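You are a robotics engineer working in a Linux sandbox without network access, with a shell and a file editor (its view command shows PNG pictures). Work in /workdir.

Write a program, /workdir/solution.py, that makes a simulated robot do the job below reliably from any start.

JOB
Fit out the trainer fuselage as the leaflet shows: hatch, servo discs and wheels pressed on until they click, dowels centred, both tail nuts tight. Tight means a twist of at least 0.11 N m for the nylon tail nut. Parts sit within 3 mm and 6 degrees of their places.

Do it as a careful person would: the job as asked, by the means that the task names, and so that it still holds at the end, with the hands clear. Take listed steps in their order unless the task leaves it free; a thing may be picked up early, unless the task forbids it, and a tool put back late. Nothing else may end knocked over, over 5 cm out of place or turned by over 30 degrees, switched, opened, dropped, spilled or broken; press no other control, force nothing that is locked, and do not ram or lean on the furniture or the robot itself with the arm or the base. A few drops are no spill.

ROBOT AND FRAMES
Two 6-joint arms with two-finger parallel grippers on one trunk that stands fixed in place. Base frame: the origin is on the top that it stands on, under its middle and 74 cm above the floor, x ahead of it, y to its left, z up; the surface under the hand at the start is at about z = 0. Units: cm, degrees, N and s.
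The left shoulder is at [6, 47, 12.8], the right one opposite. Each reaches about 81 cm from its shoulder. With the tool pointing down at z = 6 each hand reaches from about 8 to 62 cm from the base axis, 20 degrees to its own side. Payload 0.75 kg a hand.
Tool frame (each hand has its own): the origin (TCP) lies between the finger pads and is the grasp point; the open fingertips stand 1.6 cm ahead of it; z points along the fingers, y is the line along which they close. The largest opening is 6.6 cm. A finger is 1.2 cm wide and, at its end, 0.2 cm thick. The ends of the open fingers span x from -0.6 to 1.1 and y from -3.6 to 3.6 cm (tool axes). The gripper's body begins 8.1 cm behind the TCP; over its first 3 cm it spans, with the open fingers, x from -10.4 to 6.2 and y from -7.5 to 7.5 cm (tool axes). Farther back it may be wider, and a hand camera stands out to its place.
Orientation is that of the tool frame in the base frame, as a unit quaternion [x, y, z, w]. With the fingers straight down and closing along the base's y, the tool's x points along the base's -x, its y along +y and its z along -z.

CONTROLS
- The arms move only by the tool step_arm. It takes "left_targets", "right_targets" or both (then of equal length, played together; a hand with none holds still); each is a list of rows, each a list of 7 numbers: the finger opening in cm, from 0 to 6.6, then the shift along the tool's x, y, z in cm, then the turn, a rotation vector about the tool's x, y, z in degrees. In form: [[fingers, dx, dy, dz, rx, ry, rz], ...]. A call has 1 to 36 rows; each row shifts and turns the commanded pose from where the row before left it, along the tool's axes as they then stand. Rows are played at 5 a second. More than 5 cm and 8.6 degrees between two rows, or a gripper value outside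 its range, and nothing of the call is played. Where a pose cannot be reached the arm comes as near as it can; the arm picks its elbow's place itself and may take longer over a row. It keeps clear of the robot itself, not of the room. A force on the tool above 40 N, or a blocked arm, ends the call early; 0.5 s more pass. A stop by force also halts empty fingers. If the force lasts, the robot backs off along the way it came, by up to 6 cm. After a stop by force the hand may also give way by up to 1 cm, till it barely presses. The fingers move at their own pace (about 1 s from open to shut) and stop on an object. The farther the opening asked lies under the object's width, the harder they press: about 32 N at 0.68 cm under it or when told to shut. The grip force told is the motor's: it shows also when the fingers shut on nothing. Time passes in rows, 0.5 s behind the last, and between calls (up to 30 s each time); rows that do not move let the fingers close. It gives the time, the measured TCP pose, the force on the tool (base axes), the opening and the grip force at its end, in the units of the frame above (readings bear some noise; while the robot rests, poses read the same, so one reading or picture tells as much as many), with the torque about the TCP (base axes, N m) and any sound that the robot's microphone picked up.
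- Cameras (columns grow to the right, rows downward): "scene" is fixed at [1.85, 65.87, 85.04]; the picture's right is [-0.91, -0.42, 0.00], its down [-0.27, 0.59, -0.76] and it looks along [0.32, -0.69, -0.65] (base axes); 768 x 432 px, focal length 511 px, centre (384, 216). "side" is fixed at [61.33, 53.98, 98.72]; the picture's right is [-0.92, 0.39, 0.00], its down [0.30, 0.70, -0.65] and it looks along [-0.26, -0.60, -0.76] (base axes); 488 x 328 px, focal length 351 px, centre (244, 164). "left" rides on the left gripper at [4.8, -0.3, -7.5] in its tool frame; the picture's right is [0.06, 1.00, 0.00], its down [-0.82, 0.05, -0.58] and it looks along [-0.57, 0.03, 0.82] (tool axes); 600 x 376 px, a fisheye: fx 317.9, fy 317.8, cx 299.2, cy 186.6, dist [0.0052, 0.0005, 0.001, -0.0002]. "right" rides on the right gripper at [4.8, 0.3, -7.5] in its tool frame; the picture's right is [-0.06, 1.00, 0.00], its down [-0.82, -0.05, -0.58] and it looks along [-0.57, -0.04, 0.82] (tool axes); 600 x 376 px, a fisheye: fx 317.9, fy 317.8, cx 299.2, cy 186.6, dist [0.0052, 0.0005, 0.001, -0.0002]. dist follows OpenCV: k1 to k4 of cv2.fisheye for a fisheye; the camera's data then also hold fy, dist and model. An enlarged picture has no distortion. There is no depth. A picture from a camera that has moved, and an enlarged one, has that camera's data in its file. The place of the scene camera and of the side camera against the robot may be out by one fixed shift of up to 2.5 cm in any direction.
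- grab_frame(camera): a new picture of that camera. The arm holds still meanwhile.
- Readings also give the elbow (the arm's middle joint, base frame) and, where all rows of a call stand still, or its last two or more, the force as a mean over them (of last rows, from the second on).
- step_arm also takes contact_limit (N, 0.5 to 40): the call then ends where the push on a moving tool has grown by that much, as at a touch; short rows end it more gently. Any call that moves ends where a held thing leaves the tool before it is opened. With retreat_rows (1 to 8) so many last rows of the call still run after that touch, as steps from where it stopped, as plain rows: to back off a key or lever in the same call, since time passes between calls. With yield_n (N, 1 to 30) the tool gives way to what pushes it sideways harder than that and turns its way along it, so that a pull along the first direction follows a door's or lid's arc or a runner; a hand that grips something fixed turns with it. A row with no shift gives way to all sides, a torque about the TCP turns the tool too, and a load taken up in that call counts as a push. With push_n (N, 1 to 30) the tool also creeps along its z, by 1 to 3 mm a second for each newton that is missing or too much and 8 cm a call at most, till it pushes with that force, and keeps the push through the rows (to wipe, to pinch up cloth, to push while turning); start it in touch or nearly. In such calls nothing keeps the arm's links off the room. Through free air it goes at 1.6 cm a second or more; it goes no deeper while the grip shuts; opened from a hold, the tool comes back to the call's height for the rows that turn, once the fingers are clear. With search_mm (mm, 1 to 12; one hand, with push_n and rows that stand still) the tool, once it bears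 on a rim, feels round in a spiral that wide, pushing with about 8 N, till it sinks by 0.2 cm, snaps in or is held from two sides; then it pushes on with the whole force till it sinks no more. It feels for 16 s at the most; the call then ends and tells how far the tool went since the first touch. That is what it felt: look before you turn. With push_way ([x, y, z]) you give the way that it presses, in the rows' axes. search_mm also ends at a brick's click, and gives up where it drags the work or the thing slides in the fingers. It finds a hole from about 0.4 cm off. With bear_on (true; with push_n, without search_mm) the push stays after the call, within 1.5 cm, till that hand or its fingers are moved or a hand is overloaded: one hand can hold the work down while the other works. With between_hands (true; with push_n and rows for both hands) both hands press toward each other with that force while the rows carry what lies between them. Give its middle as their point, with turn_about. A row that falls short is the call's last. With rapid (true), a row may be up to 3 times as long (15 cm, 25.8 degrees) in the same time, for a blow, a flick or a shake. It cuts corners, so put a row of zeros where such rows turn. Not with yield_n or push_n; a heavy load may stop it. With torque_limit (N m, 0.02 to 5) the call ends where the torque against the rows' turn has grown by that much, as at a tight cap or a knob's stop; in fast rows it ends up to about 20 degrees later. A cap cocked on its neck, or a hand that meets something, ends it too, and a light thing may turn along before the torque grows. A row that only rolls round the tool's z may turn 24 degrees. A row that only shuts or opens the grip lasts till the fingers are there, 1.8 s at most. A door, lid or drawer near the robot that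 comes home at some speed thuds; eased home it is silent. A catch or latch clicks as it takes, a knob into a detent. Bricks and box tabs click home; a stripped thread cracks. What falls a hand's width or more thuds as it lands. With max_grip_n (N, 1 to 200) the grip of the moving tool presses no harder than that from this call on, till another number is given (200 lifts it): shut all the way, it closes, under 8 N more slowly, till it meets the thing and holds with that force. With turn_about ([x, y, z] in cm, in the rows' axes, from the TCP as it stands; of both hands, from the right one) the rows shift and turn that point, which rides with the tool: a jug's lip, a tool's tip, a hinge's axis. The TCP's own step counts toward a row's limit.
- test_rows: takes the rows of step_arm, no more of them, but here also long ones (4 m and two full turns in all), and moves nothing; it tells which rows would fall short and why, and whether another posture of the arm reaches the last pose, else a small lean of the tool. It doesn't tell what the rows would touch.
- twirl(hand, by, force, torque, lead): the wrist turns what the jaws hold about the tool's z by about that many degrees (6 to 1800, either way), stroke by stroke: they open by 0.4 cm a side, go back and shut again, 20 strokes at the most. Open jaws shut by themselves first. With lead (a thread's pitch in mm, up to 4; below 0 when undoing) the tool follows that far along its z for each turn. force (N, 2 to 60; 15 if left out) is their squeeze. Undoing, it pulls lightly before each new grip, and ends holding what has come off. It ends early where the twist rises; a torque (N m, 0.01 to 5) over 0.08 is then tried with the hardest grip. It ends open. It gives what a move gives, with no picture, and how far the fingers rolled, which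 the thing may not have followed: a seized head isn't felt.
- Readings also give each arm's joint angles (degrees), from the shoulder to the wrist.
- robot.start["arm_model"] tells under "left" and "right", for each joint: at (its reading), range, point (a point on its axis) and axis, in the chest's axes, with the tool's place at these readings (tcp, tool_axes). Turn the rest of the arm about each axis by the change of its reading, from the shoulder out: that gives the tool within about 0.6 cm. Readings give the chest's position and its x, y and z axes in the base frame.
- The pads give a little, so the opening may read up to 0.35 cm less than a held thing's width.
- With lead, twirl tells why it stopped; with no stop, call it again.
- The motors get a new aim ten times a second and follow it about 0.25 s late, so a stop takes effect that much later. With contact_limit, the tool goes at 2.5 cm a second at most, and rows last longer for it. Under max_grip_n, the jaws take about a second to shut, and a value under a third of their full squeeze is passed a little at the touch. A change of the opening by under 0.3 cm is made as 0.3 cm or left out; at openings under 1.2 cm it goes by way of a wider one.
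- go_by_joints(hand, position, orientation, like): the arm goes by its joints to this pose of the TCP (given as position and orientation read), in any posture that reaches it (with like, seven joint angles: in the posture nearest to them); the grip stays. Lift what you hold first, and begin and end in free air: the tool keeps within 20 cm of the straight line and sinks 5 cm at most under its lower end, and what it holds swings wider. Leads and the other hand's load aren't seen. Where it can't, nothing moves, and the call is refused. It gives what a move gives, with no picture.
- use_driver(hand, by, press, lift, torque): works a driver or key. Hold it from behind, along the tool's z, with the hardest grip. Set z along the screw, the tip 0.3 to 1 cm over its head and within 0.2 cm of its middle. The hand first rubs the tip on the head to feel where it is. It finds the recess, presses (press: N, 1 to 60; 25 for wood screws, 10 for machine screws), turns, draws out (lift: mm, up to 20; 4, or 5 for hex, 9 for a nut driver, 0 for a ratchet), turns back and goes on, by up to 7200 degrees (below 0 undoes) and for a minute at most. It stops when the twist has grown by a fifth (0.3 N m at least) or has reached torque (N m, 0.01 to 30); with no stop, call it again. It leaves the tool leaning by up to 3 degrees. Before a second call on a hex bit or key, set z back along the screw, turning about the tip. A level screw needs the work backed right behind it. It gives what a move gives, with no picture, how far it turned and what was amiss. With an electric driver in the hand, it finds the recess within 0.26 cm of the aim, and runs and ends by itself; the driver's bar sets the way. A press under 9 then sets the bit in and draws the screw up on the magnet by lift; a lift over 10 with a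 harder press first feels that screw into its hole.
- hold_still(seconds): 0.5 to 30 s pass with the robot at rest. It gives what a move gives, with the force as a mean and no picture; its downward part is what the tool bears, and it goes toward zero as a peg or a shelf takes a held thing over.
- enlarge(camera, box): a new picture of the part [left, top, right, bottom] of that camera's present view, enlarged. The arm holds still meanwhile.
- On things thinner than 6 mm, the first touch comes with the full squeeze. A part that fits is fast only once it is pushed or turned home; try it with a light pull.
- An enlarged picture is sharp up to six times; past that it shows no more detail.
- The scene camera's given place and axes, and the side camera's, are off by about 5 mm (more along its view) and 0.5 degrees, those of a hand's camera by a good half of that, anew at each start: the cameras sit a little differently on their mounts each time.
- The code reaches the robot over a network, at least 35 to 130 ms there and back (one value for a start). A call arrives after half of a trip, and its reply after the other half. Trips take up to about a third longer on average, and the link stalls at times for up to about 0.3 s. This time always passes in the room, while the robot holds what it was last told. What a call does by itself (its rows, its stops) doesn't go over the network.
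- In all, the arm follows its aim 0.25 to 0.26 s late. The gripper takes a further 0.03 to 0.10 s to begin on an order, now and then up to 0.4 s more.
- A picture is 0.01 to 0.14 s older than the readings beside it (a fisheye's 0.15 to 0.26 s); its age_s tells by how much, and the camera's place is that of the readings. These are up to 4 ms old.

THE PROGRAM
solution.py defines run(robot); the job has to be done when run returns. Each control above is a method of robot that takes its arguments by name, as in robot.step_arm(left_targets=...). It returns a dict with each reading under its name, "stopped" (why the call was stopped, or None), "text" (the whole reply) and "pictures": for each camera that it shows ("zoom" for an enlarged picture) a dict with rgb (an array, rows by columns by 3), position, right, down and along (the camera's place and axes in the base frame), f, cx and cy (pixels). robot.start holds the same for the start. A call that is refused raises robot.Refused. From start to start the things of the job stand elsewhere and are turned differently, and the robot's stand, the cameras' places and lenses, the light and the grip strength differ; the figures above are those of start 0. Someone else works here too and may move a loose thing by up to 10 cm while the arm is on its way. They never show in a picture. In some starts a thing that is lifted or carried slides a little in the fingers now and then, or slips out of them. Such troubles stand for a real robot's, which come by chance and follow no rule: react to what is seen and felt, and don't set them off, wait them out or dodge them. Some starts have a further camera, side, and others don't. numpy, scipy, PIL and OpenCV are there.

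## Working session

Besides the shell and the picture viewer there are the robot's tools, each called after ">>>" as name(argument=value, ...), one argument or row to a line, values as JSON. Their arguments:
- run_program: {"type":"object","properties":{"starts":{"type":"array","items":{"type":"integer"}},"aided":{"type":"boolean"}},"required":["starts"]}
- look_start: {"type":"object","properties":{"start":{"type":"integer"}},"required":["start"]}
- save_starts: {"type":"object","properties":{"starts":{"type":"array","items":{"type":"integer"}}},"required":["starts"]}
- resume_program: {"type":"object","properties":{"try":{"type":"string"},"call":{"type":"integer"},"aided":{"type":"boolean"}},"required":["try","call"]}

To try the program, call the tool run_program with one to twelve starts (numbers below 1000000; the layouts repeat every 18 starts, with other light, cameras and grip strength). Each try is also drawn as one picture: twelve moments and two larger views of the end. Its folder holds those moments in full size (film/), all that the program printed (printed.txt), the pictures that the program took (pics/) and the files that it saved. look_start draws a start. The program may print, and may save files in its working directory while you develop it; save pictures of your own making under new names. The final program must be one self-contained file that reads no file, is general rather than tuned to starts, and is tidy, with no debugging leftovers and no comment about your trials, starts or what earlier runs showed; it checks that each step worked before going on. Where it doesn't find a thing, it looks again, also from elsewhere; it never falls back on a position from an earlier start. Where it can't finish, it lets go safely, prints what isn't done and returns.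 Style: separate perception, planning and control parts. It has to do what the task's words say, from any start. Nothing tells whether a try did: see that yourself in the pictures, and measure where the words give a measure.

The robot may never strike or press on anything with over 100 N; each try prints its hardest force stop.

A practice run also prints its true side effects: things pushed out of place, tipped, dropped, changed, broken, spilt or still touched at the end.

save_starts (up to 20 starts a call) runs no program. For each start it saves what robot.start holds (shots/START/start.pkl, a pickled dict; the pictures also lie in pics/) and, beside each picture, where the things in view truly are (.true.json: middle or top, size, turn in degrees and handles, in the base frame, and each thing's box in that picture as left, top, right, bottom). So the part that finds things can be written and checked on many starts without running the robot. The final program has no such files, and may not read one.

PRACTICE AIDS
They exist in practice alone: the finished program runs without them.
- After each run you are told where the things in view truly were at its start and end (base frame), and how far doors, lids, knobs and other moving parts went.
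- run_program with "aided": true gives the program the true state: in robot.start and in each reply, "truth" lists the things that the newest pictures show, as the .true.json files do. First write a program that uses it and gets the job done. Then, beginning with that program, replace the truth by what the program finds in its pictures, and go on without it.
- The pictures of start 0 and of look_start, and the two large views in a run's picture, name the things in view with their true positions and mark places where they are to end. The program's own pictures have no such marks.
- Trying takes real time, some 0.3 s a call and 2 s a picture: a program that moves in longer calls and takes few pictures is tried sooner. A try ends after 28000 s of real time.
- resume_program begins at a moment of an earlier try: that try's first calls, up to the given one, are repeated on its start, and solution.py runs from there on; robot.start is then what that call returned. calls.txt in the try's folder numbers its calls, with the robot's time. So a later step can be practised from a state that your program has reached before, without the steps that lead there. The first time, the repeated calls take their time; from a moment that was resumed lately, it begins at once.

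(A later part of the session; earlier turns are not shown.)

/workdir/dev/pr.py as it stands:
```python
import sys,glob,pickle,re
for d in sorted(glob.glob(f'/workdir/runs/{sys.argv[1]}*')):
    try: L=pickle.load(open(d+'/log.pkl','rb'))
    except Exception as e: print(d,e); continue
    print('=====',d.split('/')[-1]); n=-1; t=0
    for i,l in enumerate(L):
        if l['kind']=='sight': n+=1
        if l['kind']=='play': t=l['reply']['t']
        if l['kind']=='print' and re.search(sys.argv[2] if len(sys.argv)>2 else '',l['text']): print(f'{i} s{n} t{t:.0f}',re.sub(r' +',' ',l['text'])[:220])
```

>>> run_program(
  starts=[72,76,54,58,36,22],
)

```text
start 72: the program ran to its end; ended at 277 s after 126 calls; force stops 0; side effects: none; picture: runs/047_start72/film.png
truly, at the start (base frame, cm): fuel tank middle [38.7, 19.0, 1.9], turned -83.0 degrees; receiver pack middle [27.3, -24.6, 1.4], turned -107.0 degrees; radio receiver middle [31.6, -19.0, 0.9], turned -101.0 degrees; tray servo middle [21.3, -30.7, 2.1], turned -113.0 degrees; tray servo middle [24.6, -38.7, 2.1], turned -91.0 degrees; tray servo middle [32.5, -47.5, 2.1], turned -87.0 degrees; wing dowel middle [29.9, -6.2, 1.9], turned -95.0 degrees; wing dowel middle [29.6, -9.4, 1.9], turned -95.0 degrees; tailplane middle [25.3, -65.3, 2.1], turned -100.0 degrees; tail fin middle [61.1, 17.4, 5.6], turned -122.0 degrees; tank hatch middle [30.8, 5.4, 1.1], turned -84.0 degrees; servo disc middle [29.3, -33.5, 0.5], turned -83.0 degrees; servo disc middle [34.6, -33.6, 0.5], turned -89.0 degrees; servo disc middle [30.9, -39.3, 0.5], turned -101.0 degrees; nylon tail nut middle [33.5, -54.9, 0.6], turned -64.0 degrees; nylon tail nut middle [19.2, -47.1, 0.6], turned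 -58.0 degrees
truly, at the end (base frame, cm): fuel tank middle [38.7, 19.0, 1.9], turned -83.0 degrees; receiver pack middle [27.3, -24.6, 1.4], turned -107.0 degrees; radio receiver middle [31.6, -19.0, 0.9], turned -101.0 degrees; tray servo middle [21.3, -30.7, 2.1], turned -113.0 degrees; tray servo middle [24.6, -38.7, 2.1], turned -91.0 degrees; tray servo middle [32.5, -47.5, 2.1], turned -87.0 degrees; wing dowel middle [44.1, -10.9, 12.0], turned -90.0 degrees; wing dowel middle [29.6, -9.6, 1.9], turned -95.0 degrees; tailplane middle [25.3, -65.3, 2.1], turned -100.0 degrees; tail fin middle [61.1, 17.4, 5.6], turned -122.0 degrees; tank hatch middle [44.0, -3.8, 13.7], turned -90.0 degrees; servo disc middle [29.3, -33.5, 0.5], turned -83.0 degrees; servo disc middle [34.6, -33.6, 0.5], turned -89.0 degrees; servo disc middle [30.9, -39.3, 0.5], turned -101.0 degrees; nylon tail nut middle [33.5, -54.9, 0.6], turned -64.0 degrees; nylon tail nut middle [19.2, -47.1, 0.6], turned -58.0 degrees
done right wheel
real 600 cpu 144

start 76: the program ran to its end; ended at 301 s after 143 calls; force stops 0; side effects: none; picture: runs/047_start76/film.png
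truly, at the start (base frame, cm): fuel tank middle [36.5, 19.7, 1.9], turned -116.0 degrees; receiver pack middle [26.5, -25.9, 1.4], turned -78.0 degrees; radio receiver middle [33.8, -26.2, 0.9], turned -117.0 degrees; tray servo middle [20.4, -30.7, 2.1], turned -92.0 degrees; tray servo middle [24.5, -38.1, 2.1], turned -82.0 degrees; tray servo middle [25.4, -44.4, 2.1], turned -77.0 degrees; wing dowel middle [32.8, -11.0, 1.9], turned -94.0 degrees; wing dowel middle [32.5, -14.2, 1.9], turned -94.0 degrees; tailplane middle [26.7, -62.8, 2.1], turned -97.0 degrees; tail fin middle [61.1, 8.6, 5.6], turned -111.0 degrees; tank hatch middle [19.9, -6.6, 1.1], turned -95.0 degrees; servo disc middle [34.3, -32.0, 0.5], turned -74.0 degrees; servo disc middle [28.3, -30.8, 0.5], turned -93.0 degrees; servo disc middle [34.3, -42.5, 0.5], turned -113.0 degrees; nylon tail nut middle [33.9, -51.9, 0.6], turned -122.0 degrees; nylon tail nut middle [25.7, -54.9, 0.6], turned -96.0 degrees
truly, at the end (base frame, cm): fuel tank middle [36.5, 19.7, 1.9], turned -116.0 degrees; receiver pack middle [26.5, -25.9, 1.4], turned -78.0 degrees; radio receiver middle [33.8, -26.2, 0.9], turned -117.0 degrees; tray servo middle [20.4, -30.7, 2.1], turned -92.0 degrees; tray servo middle [24.5, -38.1, 2.1], turned -82.0 degrees; tray servo middle [25.4, -44.4, 2.1], turned -77.0 degrees; wing dowel middle [32.8, -11.3, 1.9], turned -94.0 degrees; wing dowel middle [44.0, -10.9, 12.0], turned -90.0 degrees; tailplane middle [26.7, -62.8, 2.1], turned -97.0 degrees; tail fin middle [61.1, 8.6, 5.6], turned -111.0 degrees; tank hatch middle [44.0, -3.7, 13.7], turned -90.0 degrees; servo disc middle [34.3, -32.0, 0.5], turned -74.0 degrees; servo disc middle [28.3, -30.8,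 0.5], turned -93.0 degrees; servo disc middle [34.3, -42.5, 0.5], turned -113.0 degrees; nylon tail nut middle [33.9, -51.9, 0.6], turned -122.0 degrees; nylon tail nut middle [25.7, -54.9, 0.6], turned -96.0 degrees
Trouble with the hatch: it is not where it was.
hatch NOT SEATED
done right wheel
real 622 cpu 141

start 54: the program ran to its end; ended at 262 s after 122 calls; force stops 0; side effects: none; picture: runs/047_start54/film.png
truly, at the start (base frame, cm): fuel tank middle [38.7, 19.0, 1.9], turned -83.0 degrees; receiver pack middle [27.3, -24.6, 1.4], turned -107.0 degrees; radio receiver middle [31.6, -19.0, 0.9], turned -101.0 degrees; tray servo middle [21.3, -30.7, 2.1], turned -113.0 degrees; tray servo middle [24.6, -38.7, 2.1], turned -91.0 degrees; tray servo middle [32.5, -47.5, 2.1], turned -87.0 degrees; wing dowel middle [29.9, -6.2, 1.9], turned -95.0 degrees; wing dowel middle [29.7, -9.4, 1.9], turned -95.0 degrees; tailplane middle [25.3, -65.3, 2.1], turned -100.0 degrees; tail fin middle [61.1, 17.4, 5.6], turned -122.0 degrees; tank hatch middle [30.8, 5.5, 1.1], turned -84.0 degrees; servo disc middle [29.3, -33.5, 0.5], turned -83.0 degrees; servo disc middle [34.6, -33.6, 0.5], turned -89.0 degrees; servo disc middle [30.9, -39.3, 0.5], turned -101.0 degrees; nylon tail nut middle [33.6, -54.9, 0.6], turned -63.0 degrees; nylon tail nut middle [19.2, -47.1, 0.6], turned -58.0 degrees
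truly, at the end (base frame, cm): fuel tank middle [38.7, 19.0, 1.9], turned -83.0 degrees; receiver pack middle [27.3, -24.6, 1.4], turned -107.0 degrees; radio receiver middle [31.6, -19.0, 0.9], turned -101.0 degrees; tray servo middle [21.3, -30.7, 2.1], turned -113.0 degrees; tray servo middle [24.6, -38.7, 2.1], turned -91.0 degrees; tray servo middle [32.5, -47.5, 2.1], turned -87.0 degrees; wing dowel middle [29.9, -6.3, 1.9], turned -95.0 degrees; wing dowel middle [44.0, -10.9, 12.0], turned -90.0 degrees; tailplane middle [25.3, -65.3, 2.1], turned -100.0 degrees; tail fin middle [61.1, 17.4, 5.6], turned -122.0 degrees; tank hatch middle [44.0, -3.7, 13.7], turned -90.0 degrees; nylon tail nut middle [33.6, -54.9, 0.6], turned -63.0 degrees; nylon tail nut middle [19.2, -47.1, 0.6], turned -58.0 degrees; main wheel middle [15.1, 22.7, 3.1], turned -68.0 degrees; main wheel middle [53.7, -7.0, 4.0], turned -90.0 degrees; dowel rest middle [29.8, -8.0, 0.9], turned -4.0 degrees
done right wheel
real 559 cpu 118

start 58: the program ran to its end; ended at 297 s after 152 calls; force stops 0; side effects: none; picture: runs/047_start58/film.png
truly, at the start (base frame, cm): fuel tank middle [36.5, 19.7, 1.9], turned -116.0 degrees; receiver pack middle [26.5, -25.9, 1.4], turned -78.0 degrees; radio receiver middle [33.8, -26.2, 0.9], turned -117.0 degrees; tray servo middle [20.4, -30.7, 2.1], turned -92.0 degrees; tray servo middle [24.5, -38.1, 2.1], turned -82.0 degrees; tray servo middle [25.4, -44.4, 2.1], turned -77.0 degrees; wing dowel middle [32.8, -11.0, 1.9], turned -94.0 degrees; wing dowel middle [32.5, -14.2, 1.9], turned -94.0 degrees; tailplane middle [26.7, -62.8, 2.1], turned -97.0 degrees; tail fin middle [61.1, 8.6, 5.6], turned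 -111.0 degrees; tank hatch middle [19.9, -6.6, 1.1], turned -95.0 degrees; servo disc middle [34.3, -32.0, 0.5], turned -74.0 degrees; servo disc middle [28.3, -30.8, 0.5], turned -93.0 degrees; servo disc middle [34.3, -42.5, 0.5], turned -113.0 degrees; nylon tail nut middle [33.9, -51.9, 0.6], turned -122.0 degrees; nylon tail nut middle [25.7, -54.9, 0.6], turned -96.0 degrees
truly, at the end (base frame, cm): fuel tank middle [36.5, 19.7, 1.9], turned -116.0 degrees; receiver pack middle [26.5, -25.9, 1.4], turned -78.0 degrees; radio receiver middle [33.8, -26.2, 0.9], turned -117.0 degrees; tray servo middle [20.4, -30.7, 2.1], turned -92.0 degrees; tray servo middle [24.5, -38.1, 2.1], turned -82.0 degrees; tray servo middle [25.4, -44.4, 2.1], turned -77.0 degrees; wing dowel middle [43.9, -10.9, 12.0], turned -90.0 degrees; wing dowel middle [32.5, -14.2, 1.9], turned -95.0 degrees; tailplane middle [26.7, -62.8, 2.1], turned -97.0 degrees; tail fin middle [61.1, 8.6, 5.6], turned -111.0 degrees; tank hatch middle [44.0, -3.7, 13.7], turned -90.0 degrees; servo disc middle [34.3, -32.0, 0.5], turned -74.0 degrees; servo disc middle [28.3, -30.8, 0.5], turned -93.0 degrees; servo disc middle [34.3, -42.5, 0.5], turned -113.0 degrees; nylon tail nut middle [33.9, -51.9, 0.6], turned -122.0 degrees; nylon tail nut middle [25.7, -54.9, 0.6], turned -96.0 degrees
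done right wheel
real 605 cpu 122

start 36: the program ran to its end; ended at 276 s after 131 calls; force stops 0; side effects: none; picture: runs/047_start36/film.png
truly, at the start (base frame, cm): fuel tank middle [38.7, 19.0, 1.9], turned -83.0 degrees; receiver pack middle [27.3, -24.6, 1.4], turned -107.0 degrees; radio receiver middle [31.6, -19.0, 0.9], turned -101.0 degrees; tray servo middle [21.3, -30.7, 2.1], turned -113.0 degrees; tray servo middle [24.6, -38.7, 2.1], turned -91.0 degrees; tray servo middle [32.5, -47.5, 2.1], turned -87.0 degrees; wing dowel middle [29.9, -6.2, 1.9], turned -95.0 degrees; wing dowel middle [29.6, -9.4, 1.9], turned -95.0 degrees; tailplane middle [25.3, -65.3, 2.1], turned -100.0 degrees; tail fin middle [61.1, 17.4, 5.6], turned -122.0 degrees; tank hatch middle [30.8, 5.4, 1.1], turned -84.0 degrees; servo disc middle [29.3, -33.5, 0.5], turned -83.0 degrees; servo disc middle [34.6, -33.6, 0.5], turned -89.0 degrees; servo disc middle [30.9, -39.3, 0.5], turned -101.0 degrees; nylon tail nut middle [33.5, -54.9, 0.6], turned -64.0 degrees; nylon tail nut middle [19.2, -47.1, 0.6], turned -58.0 degrees
truly, at the end (base frame, cm): fuel tank middle [38.7, 19.0, 1.9], turned -83.0 degrees; receiver pack middle [27.3, -24.6, 1.4], turned -107.0 degrees; radio receiver middle [31.6, -19.0, 0.9], turned -101.0 degrees; tray servo middle [21.3, -30.7, 2.1], turned -113.0 degrees; tray servo middle [24.6, -38.7, 2.1], turned -91.0 degrees; tray servo middle [32.5, -47.5, 2.1], turned -87.0 degrees; wing dowel middle [44.1, -10.9, 12.0], turned -90.0 degrees; wing dowel middle [29.7, -9.5, 1.9], turned -95.0 degrees; tailplane middle [25.3, -65.3, 2.1], turned -100.0 degrees; tail fin middle [61.1, 17.4, 5.6],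 turned -122.0 degrees; tank hatch middle [44.0, -3.8, 13.7], turned -90.0 degrees; nylon tail nut middle [33.5, -54.9, 0.6], turned -64.0 degrees; nylon tail nut middle [19.2, -47.1, 0.6], turned -58.0 degrees; main wheel middle [15.2, 22.7, 3.1], turned -68.0 degrees; main wheel middle [53.7, -7.0, 4.0], turned -90.0 degrees; dowel rest middle [29.8, -8.0, 0.9], turned -5.0 degrees
done right wheel
real 564 cpu 134

start 22: the program ran to its end; ended at 299 s after 143 calls; force stops 0; side effects: none; picture: runs/047_start22/film.png
truly, at the start (base frame, cm): fuel tank middle [36.5, 19.7, 1.9], turned -116.0 degrees; receiver pack middle [26.5, -25.9, 1.4], turned -78.0 degrees; radio receiver middle [33.8, -26.2, 0.9], turned -117.0 degrees; tray servo middle [20.4, -30.7, 2.1], turned -92.0 degrees; tray servo middle [24.5, -38.1, 2.1], turned -82.0 degrees; tray servo middle [25.4, -44.4, 2.1], turned -77.0 degrees; wing dowel middle [32.8, -11.0, 1.9], turned -94.0 degrees; wing dowel middle [32.5, -14.2, 1.9], turned -94.0 degrees; tailplane middle [26.7, -62.8, 2.1], turned -97.0 degrees; tail fin middle [61.1, 8.6, 5.6], turned -111.0 degrees; tank hatch middle [19.9, -6.6, 1.1], turned -95.0 degrees; servo disc middle [34.3, -32.0, 0.5], turned -74.0 degrees; servo disc middle [28.3, -30.8, 0.5], turned -93.0 degrees; servo disc middle [34.3, -42.5, 0.5], turned -113.0 degrees; nylon tail nut middle [33.9, -51.9, 0.6], turned -122.0 degrees; nylon tail nut middle [25.7, -54.9, 0.6], turned -96.0 degrees
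truly, at the end (base frame, cm): fuel tank middle [36.5, 19.7, 1.9], turned -116.0 degrees; receiver pack middle [26.5, -25.9, 1.4], turned -78.0 degrees; radio receiver middle [33.8, -26.2, 0.9], turned -117.0 degrees; tray servo middle [20.4, -30.7, 2.1], turned -92.0 degrees; tray servo middle [24.5, -38.1, 2.1], turned -82.0 degrees; tray servo middle [25.4, -44.4, 2.1], turned -77.0 degrees; wing dowel middle [43.9, -10.9, 12.0], turned -90.0 degrees; wing dowel middle [32.5, -14.3, 1.9], turned -94.0 degrees; tailplane middle [26.7, -62.8, 2.1], turned -97.0 degrees; tail fin middle [61.1, 8.6, 5.6], turned -111.0 degrees; tank hatch middle [44.0, -3.7, 13.7], turned -90.0 degrees; servo disc middle [34.3, -32.0, 0.5], turned -74.0 degrees; servo disc middle [28.3, -30.8, 0.5], turned -93.0 degrees; servo disc middle [34.3, -42.5, 0.5], turned -113.0 degrees; main wheel middle [22.0, 25.5, 3.1], turned -117.0 degrees; main wheel middle [53.7, -7.0, 4.0], turned 90.0 degrees
done right wheel
real 594 cpu 129
```

```bash
cd /workdir; python dev/pr.py 047 '' | grep -v " AB \| held \| real \|done\| thread \|on rim\| tip \|dowel" | awk '/=====/{print; f=0; next} /wheel grip/{f=1} /Trouble|hatch (try|seen)/{if(!f)print} f{print}' | cut -c1-190
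```

```text
===== 047_start22
78 s14 t107 hatch try 0 miss [ 0.04 -0.01 -0.13]
92 s15 t125 hatch seen 0.78 short, aside 0.08 0.1 angle 1.15
202 s26 t215 wheel grip miss [ 0.1 0.17 -0.01] width -0.09 tilt 31.31 right 32.8
207 s27 t216 draft 5.2 [0.1 0.04 0.23 0.25 0.21 0.3 0.4 ]
208 s27 t216 draft 5.2 [0.08 0.04 0.22 0.24 0.21 0.1 0.4 ]
209 s27 t216 draft 5.2 [ 0.08 -0.02 -0.05 -0.04 0.22 0.22 0.34]
210 s27 t216 draft 5.2 [ 0.09 0.04 -0.04 -0.04 -0.13 0.26 0.4 ]
211 s27 t216 draft 5.2 [0.08 0.16 0.22 0.25 0.21 0.22 0.4 ]
212 s27 t216 course 5.2 [[-1.0, 13.0, 3.0], [0.0, 10.0, 3.0], [1.0, 7.0, 2.0], [3.0, 4.0, 4.0], [6.0, -1.0, 8.0], [9.0, -8.0, 12.0], [10.0, -15.0, -7.0]]
219 s28 t257 down [-0.13 -0.1 -0.15] [-11.4, -10.4, -1.0]
245 s31 t257 approach 0 [ 0.04 0.01 -0.07]
246 s31 t257 right wheel try 0 miss [ 0.04 0.01 -0.07]
254 s32 t275 stuck 1.81 0.31 0.75 [0.13 0. 0.01]
257 s32 t279 stuck 0.75 -0.05 0.52 [0.1 0. 0.05]
260 s32 t283 stuck 0.52 -0.05 0.36 [0.14 0. 0.02]
263 s32 t287 stuck 0.36 -0.05 0.36 [0.18 0. 0.02]
264 s32 t287 right wheel short 0.36 
266 s32 t290 press 0.45 [ 0.15 -0.2 0.05] [15.3, 1.4, -1.2] 
268 s32 t293 press 0.72 [ 0.09 -0.03 0.06] [23.3, 0.6, -0.1] snap
275 s33 t299 right wheel seen 0.92 short, aside 0.1 0.06 angle 1.91
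===== 047_start36
75 s14 t107 hatch try 0 miss [ 0.05 0.02 -0.15]
89 s15 t125 hatch seen 0.89 short, aside -0.13 0.11 angle 0.26
204 s26 t220 wheel grip miss [ 0.07 0.03 -0.01] width -0.08 tilt 25.29 right 29.1
209 s27 t222 draft 2.5 [ 0.4 0.4 0.4 0.4 0.26 -0.23 -0.68]
210 s27 t222 draft 2.5 [ 0.4 0.4 0.4 0.4 0.19 -0.23 -0.66]
211 s27 t222 course 2.5 [[-10.0, -5.0, 1.0], [-9.0, -5.0, 6.0], [-9.0, -4.0, 4.0], [-8.0, -4.0, 9.0], [-10.0, -2.0, 14.0], [-7.0, 4.0, 11.0], [-8.0, 1.0, 5.0]]
218 s28 t252 down [-0.03 0.2 -0.15] [-11.5, -7.8, -1.3]
228 s29 t252 approach 0 [ 0.05 0.09 -0.04]
229 s29 t252 right wheel try 0 miss [ 0.05 0.09 -0.04]
233 s29 t260 wiggled [0.18 0.71 0.06]
241 s30 t266 stuck 1.46 -0.04 0.32 [0.18 0. 0.1 ]
243 s30 t267 right wheel short 0.23 
245 s30 t270 press 0.45 [0.15 0. 0.11] [9.4, -1.2, -5.1] snap
252 s31 t276 right wheel seen 0.81 short, aside 0.08 0.01 angle 9.12
===== 047_start54
76 s14 t110 hatch try 0 miss [ 0.13 0.09 -0.01]
90 s15 t127 hatch seen 0.88 short, aside 0.05 0.07 angle 0.24
182 s24 t210 wheel grip miss [ 0.2 -0.08 0.06] width -0.07 tilt 25.56 right 27.3
187 s25 t212 draft 2.5 [ 0.4 0.4 0.4 0.4 0.24 -0.24 -0.68]
188 s25 t212 draft 2.5 [ 0.4 0.4 0.4 0.4 0.03 -0.22 -0.67]
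189 s25 t212 course 2.5 [[-10.0, -5.0, 1.0], [-9.0, -4.0, 2.0], [-9.0, -4.0, 5.0], [-8.0, -4.0, 9.0], [-11.0, -1.0, 16.0], [-2.0, 9.0, 3.0], [-4.0, 8.0, 1.0]]
196 s26 t237 down [-0.16 0.12 -0.12] [-7.7, -4.5, -0.2]
214 s28 t237 approach 0 [ 0.07 0.13 -0.05]
215 s28 t237 right wheel try 0 miss [ 0.07 0.13 -0.05]
223 s29 t252 stuck 1.73 0.23 0.2 [0.06 0. 0.08]
225 s29 t253 right wheel short 0.17 
227 s29 t256 press 0.45 [0.02 0.01 0.04] [18.7, 1.4, -3.2] snap
234 s30 t262 right wheel seen 0.8 short, aside 0.1 0.03 angle 7.75
===== 047_start58
78 s14 t109 hatch try 0 miss [-0.08 0.04 -0.07]
92 s15 t127 hatch seen 0.78 short, aside 0.04 0.1 angle 1.06
183 s24 t210 wheel grip miss [-0.09 -0.08 -0.05] width -0.07 tilt 30.54 right 25.3
188 s25 t211 draft 3.8 [0.2 0.14 0.23 0.23 0.22 0.23 0.26]
189 s25 t211 draft 5.2 [0.2 0.15 0.23 0.22 0.23 0.22 0.4 ]
190 s25 t211 draft 5.2 [0.19 0.15 0.23 0.16 0.22 0.29 0.4 ]
191 s25 t211 draft 5.2 [0.2 0.15 0.22 0.22 0.22 0.28 0.4 ]
192 s25 t211 course 5.2 [[-4.0, 11.0, -2.0], [-3.0, 10.0, -0.0], [0.0, 6.0, 2.0], [3.0, 2.0, 4.0], [6.0, -3.0, 8.0], [8.0, -10.0, 12.0], [10.0, -16.0, -6.0]]
199 s26 t243 down [0.02 0.07 0.03] [-11.2, -10.1, -1.7]
209 s27 t243 approach 0 [ 0.12 -0. -0.26]
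235 s30 t243 approach 1 [-0.38 -0.14 -0.06]
261 s33 t243 approach 2 [-0.05 -0.01 -0.09]
262 s33 t243 right wheel try 0 miss [-0.05 -0.01 -0.09]
266 s33 t277 wiggled [0.01 0.8 0.03]
273 s34 t284 stuck 1.36 -0.05 0.19 [0.07 0. 0.18]
275 s34 t285 right wheel short 0.2 
277 s34 t288 press 0.45 [ 0.06 -0.15 0.15] [17.7, 3.0, -2.9] 
279 s34 t290 press 0.72 [0.05 0.13 0.18] [5.1, -11.6, -6.9] snap
286 s35 t297 right wheel seen 0.93 short, aside 0.11 0.05 angle 3.02
===== 047_start72
75 s14 t107 hatch try 0 miss [0.19 0.07 0.16]
89 s15 t124 hatch seen 0.9 short, aside 0.04 0.06 angle 0.13
182 s24 t209 wheel grip miss [ 0.03 -0.06 -0.05] width -0.08 tilt 25.49 right 33.1
187 s25 t211 draft 2.5 [ 0.4 0.4 0.4 0.4 0.26 -0.24 -0.65]
188 s25 t211 draft 2.5 [ 0.4 0.4 0.4 0.4 0.25 -0.24 -0.23]
189 s25 t211 course 2.5 [[-10.0, -5.0, 3.0], [-9.0, -5.0, 7.0], [-8.0, -4.0, 8.0], [-7.0, -4.0, 10.0], [-9.0, -3.0, 14.0], [-2.0, 7.0, 2.0], [-1.0, 11.0, 1.0]]
196 s26 t240 down [ 0.01 -0.03 -0.14] [-12.1, -5.8, -0.8]
207 s27 t240 approach 0 [ 0.04 0.06 -0.07]
208 s27 t240 right wheel try 0 miss [ 0.04 0.06 -0.07]
217 s28 t250 stuck 1.85 0.35 0.97 [-0.13 0. -0.02]
220 s28 t254 stuck 0.97 -0.05 0.59 [-0.12 0. -0.01]
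223 s28 t259 stuck 0.59 -0.05 0.4 [-0.11 0. 0.04]
226 s28 t263 stuck 0.4 -0.05 0.36 [-0.13 0. 0.03]
227 s28 t263 right wheel short 0.36 
229 s28 t266 press 0.45 [-0.14 -0.28 0.03] [9.5, -3.8, -4.0] 
231 s28 t268 press 0.72 [-0.15 -0.02 0.04] [13.4, -8.3, -4.2] 
233 s28 t270 press stopped 1 stopped in row 6 (right hand): the arm was blocked; the commanded pose is now the measured one [-0.12 -0. 0. ] snap
241 s29 t277 right wheel seen 0.8 short, aside 0.1 0.02 angle 10.09
===== 047_start76
45 s11 t94 Trouble with the hatch: it is not where it was.
89 s16 t116 hatch try 0 miss [ 0.04 -0.02 -0.02]
103 s17 t133 hatch seen 0.87 short, aside 0.05 0.11 angle 1.26
209 s28 t232 wheel grip miss [0.12 0.09 0.09] width -0.11 tilt 31.08 right 32.8
215 s29 t233 draft 2.5 [ 0.4 0.4 0.4 0.4 0.06 -0.23 -0.69]
216 s29 t233 draft 2.5 [ 0.4 0.4 0.4 0.4 0.37 -0.22 -0.24]
217 s29 t233 course 2.5 [[-8.0, -5.0, 1.0], [-8.0, -6.0, 1.0], [-9.0, -4.0, 2.0], [-8.0, -4.0, 8.0], [-11.0, -1.0, 15.0], [-3.0, 8.0, 3.0], [-5.0, 16.0, 6.0]]
224 s30 t264 down [-0.24 -0.04 0.01] [-11.9, -8.1, -0.9]
250 s33 t264 approach 0 [0.01 0.05 0.02]
251 s33 t264 right wheel try 0 miss [0.01 0.05 0.02]
260 s34 t281 stuck 1.81 0.31 0.34 [0.02 0. 0.09]
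263 s34 t285 stuck 0.34 -0.05 0.23 [-0.08 0. 0.25]
266 s34 t289 stuck 0.23 -0.05 0.21 [-0.08 0. 0.27]
267 s34 t289 right wheel short 0.21 
269 s34 t292 press 0.45 [-0.05 -0.18 0.28] [4.3, -7.8, -7.9] 
271 s34 t295 press 0.72 [-0.02 -0.07 0.21] [13.1, -6.6, -4.3] snap
278 s35 t300 right wheel seen 0.8 short, aside 0.09 0.01 angle 6.31
```

```bash
cd /workdir; mkdir -p v/src_048 && cp src/*.py v/src_048/; python dev/clean.py /workdir/solution.py; wc -l solution.py; grep -n -i "DBG\|globals()\|pickle\|open(\|start [0-9]\|trial\|earlier run\|import " solution.py | head -20; awk 'length>140' solution.py | wc -l; cp solution.py v/solution_048.py
```

```text
unused def run
2536 lines, longest 142 while: ['while np.prod(2 * np.floor(2.8 * sizes / step) + 1) > 6000:', 'while stops[-1] < marks[-1]:', 'while nudging the tool round and round, so that friction does not keep it from giving way."""', 'while it pushes along `way`."""', 'while len(drafts) < 6 and not any(room > 0.34 - 0.06 * len(drafts) for _, _, room in drafts):'] prints: 6
2536 solution.py
8:import contextlib
9:import copy
10:import itertools
12:import cv2
13:import numpy as np
14:from scipy import ndimage
15:from scipy.optimize import minimize
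16:from scipy.spatial import ConvexHull
17:from scipy.spatial.transform import Rotation
650:        trials = [settle(design, evidence, weight, left @ start, state, widths, noise) for start in starts]
651:        step, information, merit = max(trials, key=lambda t: t[2] @ weight / weight.sum() - 0.004 * np.sum((state + t[0]) ** 2))
704:        trials, voters = tones[::1 + len(tones) // 200], tones[::1 + len(tones) // 1500]
705:        votes = np.exp(-0.5 * np.sum(((trials[:, None] - voters) / [0.15, 0.025, 0.03]) ** 2, axis=2)).sum(1)
706:        best = trials[np.argmax(votes * np.exp(-0.5 * np.sum(((trials - usual) / [0.6, 0.1, 0.25]) ** 2, axis=1)))]
802:        trials = []
813:                trials.append((values.max(), score, places[values.argmax()]))
815:        best = [climb(score, place, spread) for value, score, place in sorted(trials, key=lambda t: -t[0])[:4] if value > 0.15]
2
```

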